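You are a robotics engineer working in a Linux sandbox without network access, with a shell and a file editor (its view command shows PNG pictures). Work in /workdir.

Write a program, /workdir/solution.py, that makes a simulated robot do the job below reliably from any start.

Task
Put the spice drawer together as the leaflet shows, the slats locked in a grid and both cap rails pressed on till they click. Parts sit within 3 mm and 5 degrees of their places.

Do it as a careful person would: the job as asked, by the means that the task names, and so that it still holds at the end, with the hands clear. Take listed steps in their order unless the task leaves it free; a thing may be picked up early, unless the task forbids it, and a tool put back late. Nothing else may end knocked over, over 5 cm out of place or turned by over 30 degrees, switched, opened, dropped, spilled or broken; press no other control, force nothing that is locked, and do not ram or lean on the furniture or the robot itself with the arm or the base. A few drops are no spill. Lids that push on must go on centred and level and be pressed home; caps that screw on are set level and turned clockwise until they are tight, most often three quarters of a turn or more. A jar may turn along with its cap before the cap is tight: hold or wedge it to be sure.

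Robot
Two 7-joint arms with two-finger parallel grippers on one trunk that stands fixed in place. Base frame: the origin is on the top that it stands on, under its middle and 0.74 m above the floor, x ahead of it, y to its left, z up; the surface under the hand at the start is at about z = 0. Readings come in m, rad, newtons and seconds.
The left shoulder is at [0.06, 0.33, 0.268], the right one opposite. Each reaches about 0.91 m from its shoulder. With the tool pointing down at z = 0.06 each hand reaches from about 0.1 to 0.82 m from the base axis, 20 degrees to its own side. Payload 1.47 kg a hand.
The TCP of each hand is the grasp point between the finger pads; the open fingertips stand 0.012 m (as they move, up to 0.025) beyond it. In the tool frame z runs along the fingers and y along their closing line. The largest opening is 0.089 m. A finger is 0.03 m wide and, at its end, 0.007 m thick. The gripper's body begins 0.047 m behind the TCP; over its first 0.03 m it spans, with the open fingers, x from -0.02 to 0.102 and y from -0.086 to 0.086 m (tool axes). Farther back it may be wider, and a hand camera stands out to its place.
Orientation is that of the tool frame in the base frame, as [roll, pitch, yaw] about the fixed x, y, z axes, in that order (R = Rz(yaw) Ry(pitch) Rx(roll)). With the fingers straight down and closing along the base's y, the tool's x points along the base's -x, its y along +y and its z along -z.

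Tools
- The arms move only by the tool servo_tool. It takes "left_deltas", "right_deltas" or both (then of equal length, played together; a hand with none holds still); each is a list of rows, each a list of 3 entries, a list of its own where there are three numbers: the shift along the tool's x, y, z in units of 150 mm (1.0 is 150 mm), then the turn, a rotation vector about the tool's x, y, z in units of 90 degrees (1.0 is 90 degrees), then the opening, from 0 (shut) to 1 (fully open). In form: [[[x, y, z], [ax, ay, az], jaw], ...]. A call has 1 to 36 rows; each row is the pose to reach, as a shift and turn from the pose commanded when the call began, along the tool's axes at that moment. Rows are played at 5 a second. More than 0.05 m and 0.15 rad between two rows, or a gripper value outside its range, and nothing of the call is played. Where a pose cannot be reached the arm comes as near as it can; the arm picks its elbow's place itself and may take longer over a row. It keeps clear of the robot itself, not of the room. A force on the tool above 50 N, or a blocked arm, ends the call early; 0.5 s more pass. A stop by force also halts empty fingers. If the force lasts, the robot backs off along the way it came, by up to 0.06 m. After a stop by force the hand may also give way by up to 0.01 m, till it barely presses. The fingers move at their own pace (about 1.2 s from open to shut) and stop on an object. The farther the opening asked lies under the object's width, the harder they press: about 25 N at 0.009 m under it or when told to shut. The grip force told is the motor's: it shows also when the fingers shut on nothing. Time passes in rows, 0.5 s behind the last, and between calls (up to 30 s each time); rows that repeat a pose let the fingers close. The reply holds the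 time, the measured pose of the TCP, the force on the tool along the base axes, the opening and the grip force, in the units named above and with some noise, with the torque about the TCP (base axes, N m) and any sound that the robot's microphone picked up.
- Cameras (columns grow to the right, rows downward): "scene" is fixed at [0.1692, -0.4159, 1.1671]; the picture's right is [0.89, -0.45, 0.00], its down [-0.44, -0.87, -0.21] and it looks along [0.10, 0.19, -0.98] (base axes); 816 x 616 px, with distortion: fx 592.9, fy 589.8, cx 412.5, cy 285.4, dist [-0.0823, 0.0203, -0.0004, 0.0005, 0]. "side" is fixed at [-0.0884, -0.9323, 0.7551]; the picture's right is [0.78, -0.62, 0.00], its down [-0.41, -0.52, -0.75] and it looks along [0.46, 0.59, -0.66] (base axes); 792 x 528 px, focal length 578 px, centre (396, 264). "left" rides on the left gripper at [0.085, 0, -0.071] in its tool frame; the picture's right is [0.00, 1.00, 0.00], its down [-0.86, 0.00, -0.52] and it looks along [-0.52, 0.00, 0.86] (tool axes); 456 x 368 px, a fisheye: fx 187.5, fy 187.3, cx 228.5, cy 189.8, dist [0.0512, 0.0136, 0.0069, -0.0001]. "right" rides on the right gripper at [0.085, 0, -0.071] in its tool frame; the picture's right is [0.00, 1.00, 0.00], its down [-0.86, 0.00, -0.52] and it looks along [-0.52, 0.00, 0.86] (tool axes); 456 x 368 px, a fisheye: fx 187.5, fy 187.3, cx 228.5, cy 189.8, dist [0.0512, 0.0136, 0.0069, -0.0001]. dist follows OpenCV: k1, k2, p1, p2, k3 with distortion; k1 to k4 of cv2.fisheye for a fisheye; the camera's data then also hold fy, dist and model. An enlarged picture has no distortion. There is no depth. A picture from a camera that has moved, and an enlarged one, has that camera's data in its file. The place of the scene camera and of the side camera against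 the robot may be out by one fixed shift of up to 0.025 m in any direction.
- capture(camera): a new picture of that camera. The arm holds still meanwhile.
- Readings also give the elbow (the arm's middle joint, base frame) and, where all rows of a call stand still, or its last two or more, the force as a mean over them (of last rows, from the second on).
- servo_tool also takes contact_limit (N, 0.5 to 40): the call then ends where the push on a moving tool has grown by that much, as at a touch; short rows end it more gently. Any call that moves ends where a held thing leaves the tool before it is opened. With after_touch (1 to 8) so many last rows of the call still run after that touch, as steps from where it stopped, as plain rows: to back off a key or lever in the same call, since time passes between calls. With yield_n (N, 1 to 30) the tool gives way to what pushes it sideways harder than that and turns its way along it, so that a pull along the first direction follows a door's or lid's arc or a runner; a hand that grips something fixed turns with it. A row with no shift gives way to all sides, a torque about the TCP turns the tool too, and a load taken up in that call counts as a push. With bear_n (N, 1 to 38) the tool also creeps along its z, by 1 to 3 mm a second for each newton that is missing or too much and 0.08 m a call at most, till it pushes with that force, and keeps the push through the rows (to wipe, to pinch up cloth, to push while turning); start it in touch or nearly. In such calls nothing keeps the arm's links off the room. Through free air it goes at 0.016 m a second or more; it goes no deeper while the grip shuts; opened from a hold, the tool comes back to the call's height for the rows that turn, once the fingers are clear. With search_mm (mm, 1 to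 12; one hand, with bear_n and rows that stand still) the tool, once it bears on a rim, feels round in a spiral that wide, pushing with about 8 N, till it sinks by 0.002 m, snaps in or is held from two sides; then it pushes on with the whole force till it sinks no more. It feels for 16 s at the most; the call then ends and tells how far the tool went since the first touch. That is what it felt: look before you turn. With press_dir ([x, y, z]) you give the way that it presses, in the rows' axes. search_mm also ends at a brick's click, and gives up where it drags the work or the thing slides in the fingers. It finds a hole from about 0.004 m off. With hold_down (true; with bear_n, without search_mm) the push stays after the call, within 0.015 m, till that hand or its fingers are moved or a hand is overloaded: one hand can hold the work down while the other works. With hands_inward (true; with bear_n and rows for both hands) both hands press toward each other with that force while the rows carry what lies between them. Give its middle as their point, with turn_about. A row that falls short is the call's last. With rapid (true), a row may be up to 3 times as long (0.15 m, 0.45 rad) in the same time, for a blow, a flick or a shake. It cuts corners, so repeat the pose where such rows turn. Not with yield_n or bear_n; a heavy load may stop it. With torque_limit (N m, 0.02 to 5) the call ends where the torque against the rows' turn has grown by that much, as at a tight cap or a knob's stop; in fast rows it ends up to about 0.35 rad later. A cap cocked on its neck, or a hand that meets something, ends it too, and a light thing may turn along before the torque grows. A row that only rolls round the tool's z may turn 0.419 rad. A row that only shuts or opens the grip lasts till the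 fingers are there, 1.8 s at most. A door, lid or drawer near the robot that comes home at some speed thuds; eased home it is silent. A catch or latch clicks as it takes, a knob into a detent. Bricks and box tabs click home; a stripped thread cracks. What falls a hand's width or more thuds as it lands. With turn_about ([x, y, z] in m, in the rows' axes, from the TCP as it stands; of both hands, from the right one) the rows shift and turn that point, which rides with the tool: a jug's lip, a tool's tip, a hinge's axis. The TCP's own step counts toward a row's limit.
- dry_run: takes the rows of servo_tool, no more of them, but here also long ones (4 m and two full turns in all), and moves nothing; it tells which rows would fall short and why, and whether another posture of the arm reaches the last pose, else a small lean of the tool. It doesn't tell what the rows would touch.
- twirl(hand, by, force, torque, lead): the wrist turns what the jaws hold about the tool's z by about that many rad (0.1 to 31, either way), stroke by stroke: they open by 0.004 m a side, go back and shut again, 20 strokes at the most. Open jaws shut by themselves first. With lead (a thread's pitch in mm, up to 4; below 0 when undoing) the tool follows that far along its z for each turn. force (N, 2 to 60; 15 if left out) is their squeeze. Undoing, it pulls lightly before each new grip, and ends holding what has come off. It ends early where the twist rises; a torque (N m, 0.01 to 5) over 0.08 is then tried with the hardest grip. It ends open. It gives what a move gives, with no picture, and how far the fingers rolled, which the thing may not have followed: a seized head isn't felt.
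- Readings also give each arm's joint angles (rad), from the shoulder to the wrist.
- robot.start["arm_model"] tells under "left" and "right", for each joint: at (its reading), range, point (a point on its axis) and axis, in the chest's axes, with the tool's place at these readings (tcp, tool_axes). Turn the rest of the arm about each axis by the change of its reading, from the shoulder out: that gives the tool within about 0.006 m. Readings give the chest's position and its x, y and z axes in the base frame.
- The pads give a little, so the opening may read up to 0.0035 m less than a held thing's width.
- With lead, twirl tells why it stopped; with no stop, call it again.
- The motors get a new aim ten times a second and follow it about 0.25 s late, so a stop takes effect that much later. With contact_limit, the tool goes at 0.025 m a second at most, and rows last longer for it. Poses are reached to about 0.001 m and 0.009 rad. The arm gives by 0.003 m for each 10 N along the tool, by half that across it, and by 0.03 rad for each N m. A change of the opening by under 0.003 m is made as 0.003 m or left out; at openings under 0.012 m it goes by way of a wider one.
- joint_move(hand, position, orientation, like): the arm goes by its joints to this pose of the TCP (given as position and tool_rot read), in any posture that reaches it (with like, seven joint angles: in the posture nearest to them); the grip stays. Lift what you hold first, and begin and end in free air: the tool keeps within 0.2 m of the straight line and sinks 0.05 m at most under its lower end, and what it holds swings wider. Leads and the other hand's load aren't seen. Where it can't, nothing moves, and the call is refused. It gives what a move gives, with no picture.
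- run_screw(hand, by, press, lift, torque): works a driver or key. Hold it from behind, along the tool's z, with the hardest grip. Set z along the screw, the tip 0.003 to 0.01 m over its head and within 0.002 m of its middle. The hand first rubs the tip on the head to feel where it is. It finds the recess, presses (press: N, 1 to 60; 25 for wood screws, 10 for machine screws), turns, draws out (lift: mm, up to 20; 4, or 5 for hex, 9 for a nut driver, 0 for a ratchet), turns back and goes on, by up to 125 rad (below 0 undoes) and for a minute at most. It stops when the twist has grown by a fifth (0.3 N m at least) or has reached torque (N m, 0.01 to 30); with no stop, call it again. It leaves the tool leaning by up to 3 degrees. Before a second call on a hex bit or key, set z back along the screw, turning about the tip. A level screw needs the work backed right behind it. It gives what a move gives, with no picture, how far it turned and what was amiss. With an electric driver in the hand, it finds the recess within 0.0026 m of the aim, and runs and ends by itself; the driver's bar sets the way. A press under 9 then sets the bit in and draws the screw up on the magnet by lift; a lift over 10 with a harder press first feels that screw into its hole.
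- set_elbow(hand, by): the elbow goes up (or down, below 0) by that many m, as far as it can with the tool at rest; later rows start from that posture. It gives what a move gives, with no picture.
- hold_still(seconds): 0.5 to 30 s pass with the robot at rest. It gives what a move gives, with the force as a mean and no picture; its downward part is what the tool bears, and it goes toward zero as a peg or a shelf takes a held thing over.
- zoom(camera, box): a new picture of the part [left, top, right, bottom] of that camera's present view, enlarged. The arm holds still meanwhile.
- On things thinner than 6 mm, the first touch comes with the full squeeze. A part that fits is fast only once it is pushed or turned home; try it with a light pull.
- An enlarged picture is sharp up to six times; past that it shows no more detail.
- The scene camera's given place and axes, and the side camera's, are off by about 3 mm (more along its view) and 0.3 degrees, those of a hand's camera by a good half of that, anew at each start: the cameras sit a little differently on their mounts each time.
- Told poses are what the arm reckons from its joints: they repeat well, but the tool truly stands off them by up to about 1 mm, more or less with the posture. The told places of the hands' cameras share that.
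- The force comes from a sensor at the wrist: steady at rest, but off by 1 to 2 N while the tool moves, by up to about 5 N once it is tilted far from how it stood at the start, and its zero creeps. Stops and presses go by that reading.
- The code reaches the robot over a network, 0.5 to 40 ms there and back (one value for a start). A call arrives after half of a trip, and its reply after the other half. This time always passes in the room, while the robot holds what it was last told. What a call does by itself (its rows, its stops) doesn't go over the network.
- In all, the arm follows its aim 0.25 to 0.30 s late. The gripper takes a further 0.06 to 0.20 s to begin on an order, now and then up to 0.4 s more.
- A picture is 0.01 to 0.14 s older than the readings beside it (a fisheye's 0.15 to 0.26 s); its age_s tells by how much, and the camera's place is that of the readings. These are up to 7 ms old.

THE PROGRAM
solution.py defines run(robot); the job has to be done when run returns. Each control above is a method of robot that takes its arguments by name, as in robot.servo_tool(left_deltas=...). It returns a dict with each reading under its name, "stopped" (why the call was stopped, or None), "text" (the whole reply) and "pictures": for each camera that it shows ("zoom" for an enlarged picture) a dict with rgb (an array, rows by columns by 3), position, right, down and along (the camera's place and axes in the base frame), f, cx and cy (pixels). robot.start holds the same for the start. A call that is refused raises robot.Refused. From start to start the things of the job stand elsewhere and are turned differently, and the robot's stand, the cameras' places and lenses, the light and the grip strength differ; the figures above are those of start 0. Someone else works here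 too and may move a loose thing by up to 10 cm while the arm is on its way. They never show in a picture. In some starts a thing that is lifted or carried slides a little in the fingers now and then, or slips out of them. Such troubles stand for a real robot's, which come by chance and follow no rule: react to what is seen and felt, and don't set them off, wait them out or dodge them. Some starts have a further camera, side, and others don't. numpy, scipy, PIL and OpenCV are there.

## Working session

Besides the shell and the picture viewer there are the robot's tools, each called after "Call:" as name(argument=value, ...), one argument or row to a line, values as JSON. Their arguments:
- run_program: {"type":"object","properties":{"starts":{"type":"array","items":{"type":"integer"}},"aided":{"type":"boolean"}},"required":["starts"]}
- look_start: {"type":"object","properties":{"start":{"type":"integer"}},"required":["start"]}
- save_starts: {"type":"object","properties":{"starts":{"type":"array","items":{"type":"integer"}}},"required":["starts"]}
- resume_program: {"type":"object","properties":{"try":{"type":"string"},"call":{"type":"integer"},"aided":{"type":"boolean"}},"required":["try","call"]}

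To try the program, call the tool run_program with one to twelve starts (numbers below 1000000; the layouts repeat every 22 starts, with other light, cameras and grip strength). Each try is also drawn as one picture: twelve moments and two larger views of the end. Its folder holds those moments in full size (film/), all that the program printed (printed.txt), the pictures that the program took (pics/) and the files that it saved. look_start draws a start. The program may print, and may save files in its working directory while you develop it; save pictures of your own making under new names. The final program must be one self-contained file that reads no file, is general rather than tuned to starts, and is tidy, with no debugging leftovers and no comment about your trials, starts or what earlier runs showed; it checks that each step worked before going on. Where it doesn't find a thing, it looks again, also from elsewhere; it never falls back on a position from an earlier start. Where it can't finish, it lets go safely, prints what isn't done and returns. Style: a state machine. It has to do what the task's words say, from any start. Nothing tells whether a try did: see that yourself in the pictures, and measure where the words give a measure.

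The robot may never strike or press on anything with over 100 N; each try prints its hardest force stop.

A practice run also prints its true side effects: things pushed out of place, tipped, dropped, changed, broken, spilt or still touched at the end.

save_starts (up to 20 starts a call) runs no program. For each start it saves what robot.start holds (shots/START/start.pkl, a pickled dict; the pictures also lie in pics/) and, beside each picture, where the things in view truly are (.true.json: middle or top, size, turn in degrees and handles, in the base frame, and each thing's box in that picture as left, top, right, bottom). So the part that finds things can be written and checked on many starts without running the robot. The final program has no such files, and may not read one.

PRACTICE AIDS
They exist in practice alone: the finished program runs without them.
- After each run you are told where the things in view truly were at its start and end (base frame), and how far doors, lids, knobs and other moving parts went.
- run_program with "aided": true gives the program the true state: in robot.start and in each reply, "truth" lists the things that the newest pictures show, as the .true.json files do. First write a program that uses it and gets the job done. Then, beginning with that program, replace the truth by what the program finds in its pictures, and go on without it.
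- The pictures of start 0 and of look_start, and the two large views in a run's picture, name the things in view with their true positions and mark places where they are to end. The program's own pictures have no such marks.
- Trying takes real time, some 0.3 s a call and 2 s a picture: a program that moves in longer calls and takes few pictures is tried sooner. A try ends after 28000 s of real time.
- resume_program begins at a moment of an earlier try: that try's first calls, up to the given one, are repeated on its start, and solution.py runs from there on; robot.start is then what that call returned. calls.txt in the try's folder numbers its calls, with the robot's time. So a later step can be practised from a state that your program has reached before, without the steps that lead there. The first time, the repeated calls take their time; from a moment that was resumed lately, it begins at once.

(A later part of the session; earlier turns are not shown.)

```bash
cd /workdir; cat dev.py; cat stuck.py; grep -n "" runs/046_start47/log.txt | tail -90 | cut -c1-200
```

```text
"""dev harness: loads src/*.py into this module"""
import glob, pickle, sys, time, json, os
exec(compile(''.join(open(f).read() for f in sorted(glob.glob('/workdir/src/*.py'))), '/workdir/_all.py', 'exec'))
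open('/workdir/_all.py','w').write(''.join(open(f).read() for f in sorted(glob.glob('/workdir/src/*.py'))))
from view import tile
np.set_printoptions(precision=4, suppress=True, linewidth=170)
class FakeArm:
    def __init__(s, name): s.name=name; s.mount=np.eye(4)
def mkview(d, arms):
    v=View.__new__(View); v.arm=arms[d['arm']]; v.told=d['told']; v.focal=d['focal']; v.centre=d['centre']; v.rgb=d['rgb']
    v.image=d['rgb'].astype(np.float32); v.size=np.array(v.image.shape[1::-1]); v.gripper=d['gripper']; v.tag=d.get('tag'); return v
def loadviews(path):
    arms={n:FakeArm(n) for n in ('left','right')}
    return [mkview(d,arms) for d in pickle.load(open(path,'rb'))], arms
def draw(v, things, others=(), s=2, gain=1.4, label='', crop=None):
    im=v.image[:,:,::-1]
    im=(255*(im/255.)**(1/gain)).astype(np.uint8)
    im=cv2.resize(im,None,fx=s,fy=s,interpolation=cv2.INTER_CUBIC)
    cols=[(0,255,0),(255,255,0),(0,0,255),(255,0,255),(0,255,255),(255,128,0)]
    for k,t in enumerate(things):
        idx=v.visible(t,[o for o in list(things)+list(others) if o is not t])
        px=(v.project(apply(t.pose,t.shape.points[idx]))[0]+0.5)*s-0.5
        for p in px: cv2.circle(im,(int(p[0]*16),int(p[1]*16)),10,cols[k%6],-1,cv2.LINE_AA,4)
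    cv2.putText(im,label,(2,14),0,0.5,(0,255,0),1)
    if crop is not None: im=im[crop[1]*s:crop[3]*s,crop[0]*s:crop[2]*s]
    return im
def upright(x,y,z,yaw): return pose_of((x,y,z),(0,0,np.radians(yaw)))
def true_things(start):
    T={}
    for f in glob.glob(f'/workdir/shots/{start%22}/pics/*.true.json'):
        j=json.load(open(f)); j=j if isinstance(j,list) else j.get('things')
        for t in j: T[(t['name'],tuple(t['centre']))]=t
    return list(T.values())
def thing_from_truth(t):
    n=t['name']; c=np.array(t['centre']); yaw=t['yaw']
    sh={'drawer frame':FRAME,'drawer back panel':BACK,'spice drawer front':FRONT,'short divider slat':SHORT,'long divider slat':LONG,'cap rail':RAIL}.get(n)
    if sh is None: return None
    return sh,c,yaw
def show(p): return '(%.1f %.1f %.1f | %.2f %.2f %.2f)'%(*(p[:3,3]*1000),*Rotation.from_matrix(p[:3,:3]).as_euler('xyz',degrees=True))
def scene_of(start):
    out=[]
    for t in true_things(start):
        r=thing_from_truth(t)
        if r is None: continue
        sh,c,yaw=r
        if sh in (FRAME,RAIL): yaw+=90
        p=upright(*c,yaw)@pose_of(-sh.middle)
        out.append(Thing(sh,p))
    out+= [Thing(BATTEN,upright(0.33,0.229,0,0)),Thing(BATTEN,upright(0.33,-0.590,0,0))]
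    out+=[Thing(RACKS[t.shape],t.pose) for t in out if t.shape in RACKS and t.pose[2,3]>0.003]
    return out
SHAPES={s.name:s for s in (FRAME,BACK,FRONT,SHORT,LONG,RAIL,BATTEN,LEAFLET)}
class Run:
    """views of a run with the things and mounts as they were believed"""
        s.d=pickle.load(open(path+'/data.pkl','rb')); s.arms={n:FakeArm(n) for n in ('left','right')}
        for d in s.d: s.arms[d['arm']].mount=d['mount']
    def view(s,k): v=mkview(s.d[k],s.arms); v.n=k; return v
    def things(s,k):
        out=[]
        for name,pose,boxes in s.d[k]['things']:
            sh=SHAPES.get(name) or next(r for r in RACKS.values() if np.allclose(r.boxes,boxes))
            out.append(Thing(sh,pose))
        return out
    def tags(s,tag): return [k for k,d in enumerate(s.d) if d['tag']==tag]
def put(ims, cols=2, path='v/a.png'):
    h=max(i.shape[0] for i in ims); w=max(i.shape[1] for i in ims); rows=-(-len(ims)//cols)
    out=np.zeros((rows*h,cols*w,3),np.uint8)
    for k,i in enumerate(ims): out[k//cols*h:k//cols*h+i.shape[0],k%cols*w:k%cols*w+i.shape[1]]=i
    cv2.imwrite(path,out)
"""the job at a line of a run's log, offline"""
from t17 import *
import re
def job_at(run,line):
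    L=open(f'runs/{run}/log.txt').read().splitlines()
    k=sum(1 for l in L[:line] if re.match('[A-Z]',l))-1
    S=pickle.load(open(f'runs/{run}/states.pkl','rb'))[k]
    j=Job(FR); shapes=[FRAME,*KIT,*RACKS.values()]
    T=[Thing(next(s for s in shapes if s.name==n and (n!='rack' or np.allclose(s.boxes,b))),p) for n,p,b in S['things']]
    j.frame,j.parts=T[0],[t for t in T[1:] if t.shape in (*RACKS,RAIL,LEAFLET)]
    j.fixtures=[t for t in T[1:] if t not in j.parts]
    j.fitted,j.steps,j.part={T[i]:x for i,x in S['fitted']},STEPS[S['done']:],S['part'] and T[S['part']]
    return j
CASES=(('028_start1',279),('028_start3',466),('028_start3',665),('028_start8',328),('028_start8',410),('028_start14',679),('028_start14',796))
if __name__=='__main__':
    for c in CASES:
        j=job_at(*c); t=time.time(); o=list(itertools.islice(j.options(j.part.pose),3)); print(c,show(j.part.pose),'%.1fs'%(time.time()-t))
        for a,g in o: print('   ',a.name,g.quarter,'al %.0f w %.1f op %.1f cost %.1f'%(g.along*1000,g.width*1000,g.opening*1000,g.cost),show(j.part.pose@g.pose),bool(g.in_line))
544:    fit cap rail v152-152 (313.1 -68.2 116.8 | 0.14 0.04 -0.08) step [ 0.1  0.3 -0.3  0.1 -1.1 -0.2] sup 0.79 end 0.99 n 62 ev 27
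545:    fit cap rail v152-152 (313.3 -68.0 131.9 | -179.84 0.02 -0.17) step [ 0.3 -0.2 -1.   0.3  0.3  1.5] sup 0.34 end 0.43 n 218 ev -2
546:INSERT [the left cap rail] call 750 t=1450 cpu=183
547:      feel False (314.6 -41.6 110.5 | 0.14 0.04 -0.08) [ 0.   -0.1  -1.    0.02 -0.02  0.  ]
548:      feel False (314.5 -42.8 105.5 | 0.14 0.61 -0.20) [ 1.    0.2   2.1   0.04  0.36 -0.04]
549:ALIGN [the left cap rail] call 753 t=1454 cpu=183
550:    ! left left hand out of reach, approached as far as the arm can: row 1
551:    fit frame v154-155 (314.4 -179.1 -0.0 | -0.00 0.00 -0.01) step [-0.1 -0.1 -0.  -0.   0.   0.4] sup 0.70 end 0.65 n 267 ev 93
552:    fit cap rail v154-154 (312.1 -68.1 119.7 | 0.14 -0.21 -0.26) step [-1.3 -0.4  2.1 -0.2 -4.3 -3.2] sup 0.82 end 0.90 n 61 ev 29
553:    fit cap rail v154-154 (311.9 -67.8 134.8 | -179.84 -0.26 -0.39) step [-0.1 -0.3 -1.1  0.4  0.9  2.3] sup 0.35 end 0.06 n 211 ev -1
554:INSERT [the left cap rail] call 757 t=1457 cpu=183
555:      feel False (316.6 -40.2 110.7 | 0.14 -0.21 -0.26) [ 0.1   0.   -0.9   0.01  0.    0.  ]
556:      feel False (315.2 -40.8 103.9 | 0.41 0.37 -0.44) [-0.8   2.6   1.3   0.11  0.32 -0.36]
557:ALIGN [the left cap rail] call 760 t=1461 cpu=183
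558:    ! left left hand out of reach, approached as far as the arm can: row 1
559:    fit frame v156-157 (314.5 -179.0 -0.0 | -0.00 0.00 -0.04) step [ 0.1  0.  -0.  -0.   0.  -0.5] sup 0.69 end 0.63 n 281 ev 95
560:    fit cap rail v156-156 (314.3 -68.2 115.9 | 0.14 -0.33 -0.26) step [ 1.2  0.1 -1.   0.  -2.1 -1.9] sup 0.84 end 0.99 n 62 ev 30
561:    fit cap rail v156-156 (314.1 -67.7 132.7 | -179.84 -0.89 -0.26) step [ 0.  -0.5 -2.7  0.4  9.8  0. ] sup 0.34 end 0.47 n 213 ev -2
562:INSERT [the left cap rail] call 764 t=1464 cpu=183
563:      feel False (313.1 -40.5 110.4 | 0.14 -0.21 -0.15) [ 0.    0.2  -0.8  -0.02 -0.01  0.  ]
564:      feel False (313.5 -40.5 104.1 | 0.25 0.07 -0.38) [ 0.    0.5   0.2   0.07  0.15 -0.1 ]
565:      feel False (313.2 -40.4 96.4 | 0.42 0.31 -0.50) [-0.6   2.4  -0.4   0.08  0.12 -0.3 ]
566:      feel False (314.2 -40.4 90.8 | 0.64 0.71 -0.27) [ 0.7   3.9   2.1   0.12  0.39 -0.52]
567:ALIGN [the left cap rail] call 769 t=1471 cpu=183
568:    ! left left hand out of reach, approached as far as the arm can: row 1
569:    fit frame v158-159 (314.5 -179.1 -0.0 | -0.00 -0.00 0.01) step [-0.  -0.  -0.  -0.  -0.   0.8] sup 0.72 end 0.68 n 279 ev 104
570:    fit cap rail v158-158 (313.1 -68.4 117.6 | 0.25 0.01 0.10) step [-0.1 -0.1 -0.  -0.   3.8  1.3] sup 0.83 end 0.99 n 62 ev 30
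571:    fit cap rail v158-158 (313.2 -68.0 134.5 | -179.73 -0.38 0.16) step [ 0.1 -0.4 -2.9  0.4  6.8 -1. ] sup 0.34 end 0.46 n 211 ev -1
572:INSERT [the left cap rail] call 773 t=1474 cpu=183
573:      feel False (314.6 -39.0 111.0 | 0.25 -0.05 -0.13) [-0.2   0.1  -0.7  -0.01 -0.05  0.  ]
574:      feel False (314.7 -39.1 103.5 | 0.25 -0.05 -0.24) [ 0.    0.   -0.8   0.01 -0.01  0.  ]
575:      feel False (316.1 -39.6 97.0 | 0.25 -0.11 -0.13) [ 0.1  -0.7  -0.9  -0.02 -0.06  0.06]
576:      feel False (315.4 -39.7 91.8 | 0.01 0.35 -0.30) [ 0.8  -1.7   3.2   0.02  0.29 -0.06]
577:ALIGN [the left cap rail] call 778 t=1481 cpu=183
578:    ! left left hand out of reach, approached as far as the arm can: row 1
579:    fit frame v160-161 (314.5 -179.1 -0.0 | -0.00 0.00 -0.03) step [ 0.  -0.  -0.  -0.   0.  -0.6] sup 0.69 end 0.64 n 276 ev 94
580:    fit cap rail v160-160 (313.9 -68.1 115.8 | 0.25 0.17 -0.04) step [ 0.3 -0.1 -1.4 -0.   3.8  2.5] sup 0.79 end 0.98 n 62 ev 27
581:    fit cap rail v160-160 (314.1 -67.7 133.0 | -179.74 0.03 -0.05) step [ 0.1 -0.5 -3.1  0.3  2.4  0.2] sup 0.33 end 0.45 n 213 ev -5
582:INSERT [the left cap rail] call 782 t=1484 cpu=183
583:      feel False (314.4 -43.2 110.2 | 0.25 -0.29 -0.16) [ 0.1  -0.1  -1.    0.03  0.   -0.01]
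584:      feel False (315.4 -42.7 103.4 | 0.25 -0.29 -0.04) [ 0.1   0.   -1.    0.02  0.01  0.  ]
585:      feel False (315.9 -43.0 98.2 | 0.24 0.51 -0.16) [ 0.3   0.3   2.5   0.05  0.45 -0.05]
586:ALIGN [the left cap rail] call 786 t=1490 cpu=183
587:    ! left left hand out of reach, approached as far as the arm can: row 1
588:    fit frame v162-163 (314.7 -179.2 -0.0 | -0.00 0.00 0.02) step [ 0.2 -0.1 -0.  -0.   0.   0.8] sup 0.71 end 0.68 n 284 ev 104
589:    fit cap rail v162-162 (313.3 -68.7 115.6 | 0.24 -0.07 0.07) step [-0.3 -0.6 -1.8 -0.2  3.9  1.9] sup 0.81 end 0.89 n 67 ev 31
590:    fit cap rail v162-162 (313.6 -68.1 134.4 | -179.76 -0.68 0.11) step [ 0.4 -0.7 -4.8  0.  10.7 -0.9] sup 0.31 end 0.36 n 213 ev -7
591:INSERT [the left cap rail] call 790 t=1493 cpu=183
592:      feel False (314.2 -40.6 110.7 | 0.24 -0.07 0.07) [ 0.   -0.1  -0.9   0.02 -0.01  0.  ]
593:      feel False (314.6 -40.7 103.2 | 0.24 -0.07 0.07) [-0.2   0.1  -0.9   0.   -0.05  0.  ]
594:      feel False (314.5 -41.8 96.8 | 0.24 -0.07 -0.05) [-0.1  -0.1  -1.1   0.03 -0.03  0.  ]
595:      feel False (314.2 -40.8 89.2 | 0.24 -0.07 0.07) [-0.1   0.1  -0.9   0.   -0.02  0.  ]
596:      feel False (314.2 -41.0 84.3 | 0.23 0.73 -0.16) [ 0.2   0.7   2.3   0.01  0.44 -0.09]
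597:      feel True (313.9 -41.2 82.5 | 0.12 0.45 -0.28) [-0.5   0.6   1.5   0.01  0.22 -0.08]
598:PRESS [the left cap rail] call 801 t=1507 cpu=183
599:      feel True (314.2 -40.6 118.7 | -179.79 -0.11 0.17) [-0.3   0.    0.4   0.02  0.02  0.  ]
600:    ! left heard: snap
601:VERIFY [the left cap rail] call 811 t=1520 cpu=184
602:    fit cap rail v164-165 (314.6 -41.4 78.5 | 0.54 -0.01 0.03) step [ 0.  -0.3 -0.5  9.3 -0.1  0.3] sup 0.87 end 0.78 n 388 ev 204
603:    fit cap rail v164-165 (314.6 -41.5 78.5 | 0.07 0.00 0.03) step [ 0.  -0.3 -0.5  1.2  0.   0.2] sup 0.86 end 0.75 n 388 ev 198
604:CHOOSE [] call 816 t=1528 cpu=184
605:INSPECT [] call 816 t=1528 cpu=184
606:    fit back panel v166-169 (419.8 -180.0 7.9 | -0.90 -0.12 90.06) step [  0.3  -0.6  -0.4 -15.4  -1.1  -2.4] sup 0.68 end 0.58 n 1048 ev 347
607:    fit back panel v166-169 (419.3 -179.9 7.7 | -0.37 -0.04 90.01) step [-0.8  0.6 -0.3 -6.4 -0.7 -0.1] sup 0.66 end 0.56 n 1033 ev 324
608:      misfit [ 1.  -0.2]
609:    fit front v166-169 (210.5 -180.4 7.4 | 0.29 0.05 -89.99) step [ 1.4  0.4  2.   8.3 -0.9  2. ] sup 0.71 end 0.61 n 1947 ev 709
610:    fit front v166-169 (210.3 -180.5 7.5 | 0.15 0.02 -89.98) step [ 1.3  0.5 -0.5  2.5  0.4  0.1] sup 0.71 end 0.61 n 1949 ev 708
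611:      misfit [ 1.4 -0.4]
612:    fit short slat v166-169 (314.6 -246.9 7.5 | -0.10 0.17 0.09) step [ 0.3  0.4 -0.4 -2.6  2.3  5. ] sup 0.68 end 0.42 n 655 ev 217
613:    fit short slat v166-169 (314.8 -246.8 7.8 | -0.01 0.02 0.12) step [ 0.1 -0.1 -0.2 -0.1  0.4  1.8] sup 0.68 end 0.41 n 650 ev 214
614:      misfit [ 0.3 -0.2]
615:    fit short slat v166-169 (313.1 -179.7 7.5 | 0.21 0.01 0.15) step [-1.1  0.6 -0.3  3.7  0.9  2.3] sup 0.75 end 0.52 n 636 ev 252
616:    fit short slat v166-169 (313.2 -179.8 7.7 | 0.07 -0.01 0.13) step [-1.5 -0.7 -0.3  1.2 -0.1  2.1] sup 0.74 end 0.51 n 645 ev 251
617:      misfit [ 1.7 -0.3]
618:    fit short slat v166-169 (313.2 -112.7 7.9 | 0.37 -0.10 0.07) step [-1.6  0.4  0.4  4.3 -1.8  4. ] sup 0.62 end 0.55 n 637 ev 170
619:    fit short slat v166-169 (313.3 -112.9 7.9 | 0.10 -0.02 0.08) step [-1.3 -1.3 -0.1  1.7 -0.4  1.2] sup 0.60 end 0.53 n 638 ev 159
620:      misfit [ 1.9 -0. ]
621:    fit long slat v166-169 (348.2 -179.2 7.7 | 0.19 -0.17 -90.06) step [ 0.6 -0.1 -0.2  2.7 -3.  -0.3] sup 0.75 end 0.43 n 774 ev 311
622:    fit long slat v166-169 (348.1 -179.4 7.8 | 0.05 -0.04 -90.05) step [ 0.3 -0.1 -0.2  1.  -0.6 -1.2] sup 0.75 end 0.35 n 775 ev 307
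623:      misfit [ 0.4 -0.1]
624:    fit long slat v166-169 (281.0 -179.0 7.8 | -0.26 -0.08 -90.04) step [ 0.4 -0.4 -0.  -5.6 -1.9 -0.4] sup 0.80 end 0.69 n 778 ev 348
625:    fit long slat v166-169 (281.1 -179.1 7.8 | -0.09 -0.02 -90.04) step [-0.1 -0.  -0.2 -1.6 -0.4 -1. ] sup 0.79 end 0.69 n 777 ev 344
626:      misfit [ 0.2 -0.1]
627:    fit cap rail v166-169 (314.7 -317.6 78.3 | 1.24 0.10 -0.02) step [-0.  -0.4 -0.5  3.1  3.3 -1. ] sup 0.77 end 0.74 n 770 ev 325
628:    fit cap rail v166-169 (314.6 -317.7 78.5 | 0.08 0.04 -0.01) step [-0.1 -0.6 -0.5  1.4  0.7 -0.5] sup 0.76 end 0.70 n 770 ev 313
629:      misfit [ 0.7 -0.4]
630:    fit cap rail v166-169 (314.6 -41.4 78.5 | 1.59 0.03 0.03) step [-0.1 -0.1 -0.  26.5  0.5 -0.1] sup 0.82 end 0.66 n 769 ev 362
631:    fit cap rail v166-169 (314.6 -41.7 78.6 | 0.23 0.01 0.01) step [-0.1 -0.6 -0.4  4.1  0.1 -0.1] sup 0.76 end 0.65 n 769 ev 313
632:      misfit [ 0.9 -0.4]
633:FINISH [] call 824 t=1545 cpu=185
```

```bash
cd /workdir; grep -n "" runs/046_start47/log.txt | sed -n 490,546p | cut -c1-220
```

```text
490:    grasp left q 0 along -40 open 30 w 18.1 (-40.0 0.0 26.8 | 180.00 0.00 180.00)
491:ALIGN [the left cap rail] call 691 t=1353 cpu=171
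492:    FORCED DROP 7 21 (248.8 252.6 118.8 | -0.09 0.21 -178.51)
493:    ** Dropped ['(330.5 190.0 144.5 | -179.91 -0.17 1.09)', '(280.6 -560.4 329.7 | -179.91 0.29 0.11)']
494:SEARCH [the left cap rail] call 693 t=1357 cpu=171
495:    fit frame v138-144 (314.7 -179.5 -0.0 | -0.00 -0.00 -0.05) step [ 0.3 -0.1 -0.  -0.  -0.   0.4] sup 0.57 end 0.48 n 690 ev 154
496:    fit cap rail v138-144 (312.9 -38.9 75.9 | 10.23 -0.03 -0.20) step [ -1.9   1.4  -3.3 178.5  -0.7  -2.6] sup 0.50 end 0.65 n 650 ev 99
497:    fit cap rail v138-144 (430.1 -39.9 74.2 | 12.52 0.32 -0.09) step [ 0.2 -1.1 -1.5 39.9  6.3  0.8] sup 0.34 end 0.07 n 475 ev -5
498:    fit cap rail v138-144 (312.9 -32.9 82.4 | 97.84 0.01 -0.11) step [ -0.   -1.3  -0.1 -41.7   1.6  -0.8] sup 0.39 end 0.52 n 1070 ev 47
499:    fit cap rail v138-144 (312.8 -41.7 88.6 | -169.19 0.03 -0.18) step [-0.1  0.4  0.9 10.1 -0.9 -0.3] sup 0.55 end 0.86 n 773 ev 154
500:    fit cap rail v138-144 (312.9 -47.6 79.6 | -82.91 0.06 0.01) step [  0.    2.2  -0.9 -54.8  -3.5   2. ] sup 0.52 end 0.59 n 599 ev 105
501:    fit cap rail v138-144 (233.4 274.0 1.7 | 1.71 0.07 -178.08) step [-1.9 -5.1  1.7 29.9  1.   6.7] sup 0.16 end 0.15 n 1353 ev -254
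502:    fit cap rail v138-144 (245.1 252.5 119.0 | 0.36 1.09 -178.87) step [ 3.8 -0.1  0.3  7.9 15.4 -6.4] sup 0.26 end 0.12 n 1356 ev -123
503:    fit cap rail v138-144 (257.4 304.5 22.2 | -163.50 0.68 2.08) step [-2.   0.1 -8.6 49.9 24.9 -2.3] sup 0.47 end 0.52 n 2732 ev 322
504:    fit cap rail v138-144 (256.9 304.1 23.4 | -161.87 0.16 1.91) step [ 1.1 -0.1 -1.2 28.4  9.6  0.2] sup 0.47 end 0.58 n 2677 ev 309
505:    fit cap rail v138-144 (256.7 300.6 7.3 | -69.30 0.32 2.13) step [-0.7  5.7 -1.  73.3 -2.8 -5.7] sup 0.63 end 0.54 n 1638 ev 456
506:    fit cap rail v138-144 (256.8 309.9 1.9 | 13.56 0.60 2.13) step [ -0.1  -0.3  -7.  -51.4  -1.1   1.1] sup 0.76 end 0.62 n 1343 ev 550
507:    fit cap rail v138-144 (259.4 314.7 15.9 | 104.19 0.56 1.94) step [  2.4  -1.6  -0.9 -40.3  -1.9   2.7] sup 0.54 end 0.36 n 1802 ev 348
508:    fit cap rail v138-144 (257.0 307.3 -0.6 | 0.01 0.38 1.95) step [ 0.   0.6 -2.2  0.1 -3.9 -3.2] sup 0.77 end 0.75 n 1349 ev 560
509:      misfit [357.6 -77.4]
510:LOCATE [the left cap rail] call 713 t=1389 cpu=181
511:    fit cap rail v145-145 (256.6 308.1 0.5 | 0.01 0.36 1.89) step [-0.4  0.9 -0.3 -0.  -0.2 -0.9] sup 0.94 end 0.76 n 128 ev 76
512:PICK [the left cap rail] call 716 t=1408 cpu=182
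513:    grasp left q 0 along 20 open 42 w 18.1 (20.0 0.0 26.8 | 180.00 0.00 -0.00)
514:ALIGN [the left cap rail] call 722 t=1417 cpu=182
515:    ! left left hand out of reach, approached as far as the arm can: row 1
516:    fit frame v146-147 (314.6 -179.2 -0.0 | -0.00 0.00 -0.04) step [-0.1  0.3 -0.  -0.   0.   0.2] sup 0.61 end 0.63 n 304 ev 80
517:    fit cap rail v146-146 (313.6 -66.8 115.3 | 0.12 -0.07 -0.30) step [-0.4  1.3 -2.1  0.6 -2.6 -3.3] sup 0.61 end 0.96 n 69 ev 18
518:    fit cap rail v146-146 (313.5 -66.3 131.5 | -179.87 -0.45 -0.49) step [ 0.  -0.5 -2.2  0.1  6.6  3.2] sup 0.29 end 0.47 n 225 ev -13
519:INSERT [the left cap rail] call 726 t=1424 cpu=182
520:      feel False (314.8 -41.3 110.2 | 0.06 -0.07 -0.30) [ 0.1   0.   -1.    0.    0.01  0.  ]
521:      feel False (314.5 -41.1 103.7 | 0.12 0.04 0.10) [-0.1   0.5  -0.8   0.06  0.04 -0.09]
522:      feel False (314.8 -41.4 98.0 | 0.12 0.73 -0.02) [ 0.5   1.5   2.7   0.07  0.45 -0.15]
523:ALIGN [the left cap rail] call 730 t=1429 cpu=182
524:    ! left left hand out of reach, approached as far as the arm can: row 1
525:    fit frame v148-149 (314.4 -179.1 -0.0 | -0.00 0.00 0.01) step [-0.2  0.1 -0.  -0.   0.   0.8] sup 0.70 end 0.65 n 263 ev 91
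526:    fit cap rail v148-148 (312.9 -67.3 120.3 | 0.26 -0.63 -0.29) step [-1.   0.7  3.   0.3 -8.8 -1.8] sup 0.68 end 0.99 n 64 ev 21
527:    fit cap rail v148-148 (312.8 -66.9 136.2 | -179.72 -1.04 -0.50) step [ 0.1 -0.5 -1.8  0.3  7.1  3.5] sup 0.34 end 0.47 n 218 ev -1
528:INSERT [the left cap rail] call 734 t=1432 cpu=182
529:      feel False (314.9 -41.2 110.4 | 0.37 -0.17 -0.18) [ 0.1  -0.1  -0.9   0.03  0.01  0.  ]
530:      feel False (314.9 -40.4 103.6 | 0.54 -0.17 -0.12) [ 0.5   1.2  -0.9   0.09 -0.05 -0.17]
531:      feel False (315.9 -40.9 98.1 | 0.54 0.63 -0.18) [ 0.7   3.4   2.6   0.11  0.46 -0.23]
532:ALIGN [the left cap rail] call 738 t=1438 cpu=182
533:    ! left left hand out of reach, approached as far as the arm can: row 1
534:    fit frame v150-151 (314.5 -179.2 -0.0 | -0.00 0.00 0.01) step [ 0.1 -0.1 -0.  -0.   0.   0. ] sup 0.73 end 0.69 n 268 ev 101
535:    fit cap rail v150-150 (313.6 -68.1 118.9 | 0.14 -0.19 -0.47) step [-0.1  0.   1.4  0.  -4.2 -3.1] sup 0.77 end 0.99 n 62 ev 26
536:    fit cap rail v150-150 (313.7 -67.8 134.0 | -179.84 -0.31 -0.62) step [ 0.2 -0.3 -1.1  0.4  2.2  2.5] sup 0.34 end 0.45 n 216 ev -1
537:INSERT [the left cap rail] call 742 t=1441 cpu=182
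538:      feel False (314.5 -39.9 110.7 | 0.14 0.10 -0.07) [-0.1   0.   -1.    0.   -0.02  0.  ]
539:      feel False (315.1 -40.1 103.8 | 0.14 0.10 -0.07) [-0.2   0.1  -0.9   0.   -0.04  0.  ]
540:      feel False (314.1 -39.7 98.1 | 0.25 0.90 -0.19) [ 0.8   0.5   2.4   0.04  0.43 -0.08]
541:ALIGN [the left cap rail] call 746 t=1447 cpu=182
542:    ! left left hand out of reach, approached as far as the arm can: row 1
543:    fit frame v152-153 (314.5 -179.0 -0.0 | -0.00 0.00 -0.03) step [-0.   0.2 -0.  -0.   0.  -0.8] sup 0.71 end 0.66 n 275 ev 98
544:    fit cap rail v152-152 (313.1 -68.2 116.8 | 0.14 0.04 -0.08) step [ 0.1  0.3 -0.3  0.1 -1.1 -0.2] sup 0.79 end 0.99 n 62 ev 27
545:    fit cap rail v152-152 (313.3 -68.0 131.9 | -179.84 0.02 -0.17) step [ 0.3 -0.2 -1.   0.3  0.3  1.5] sup 0.34 end 0.43 n 218 ev -2
546:INSERT [the left cap rail] call 750 t=1450 cpu=183
```

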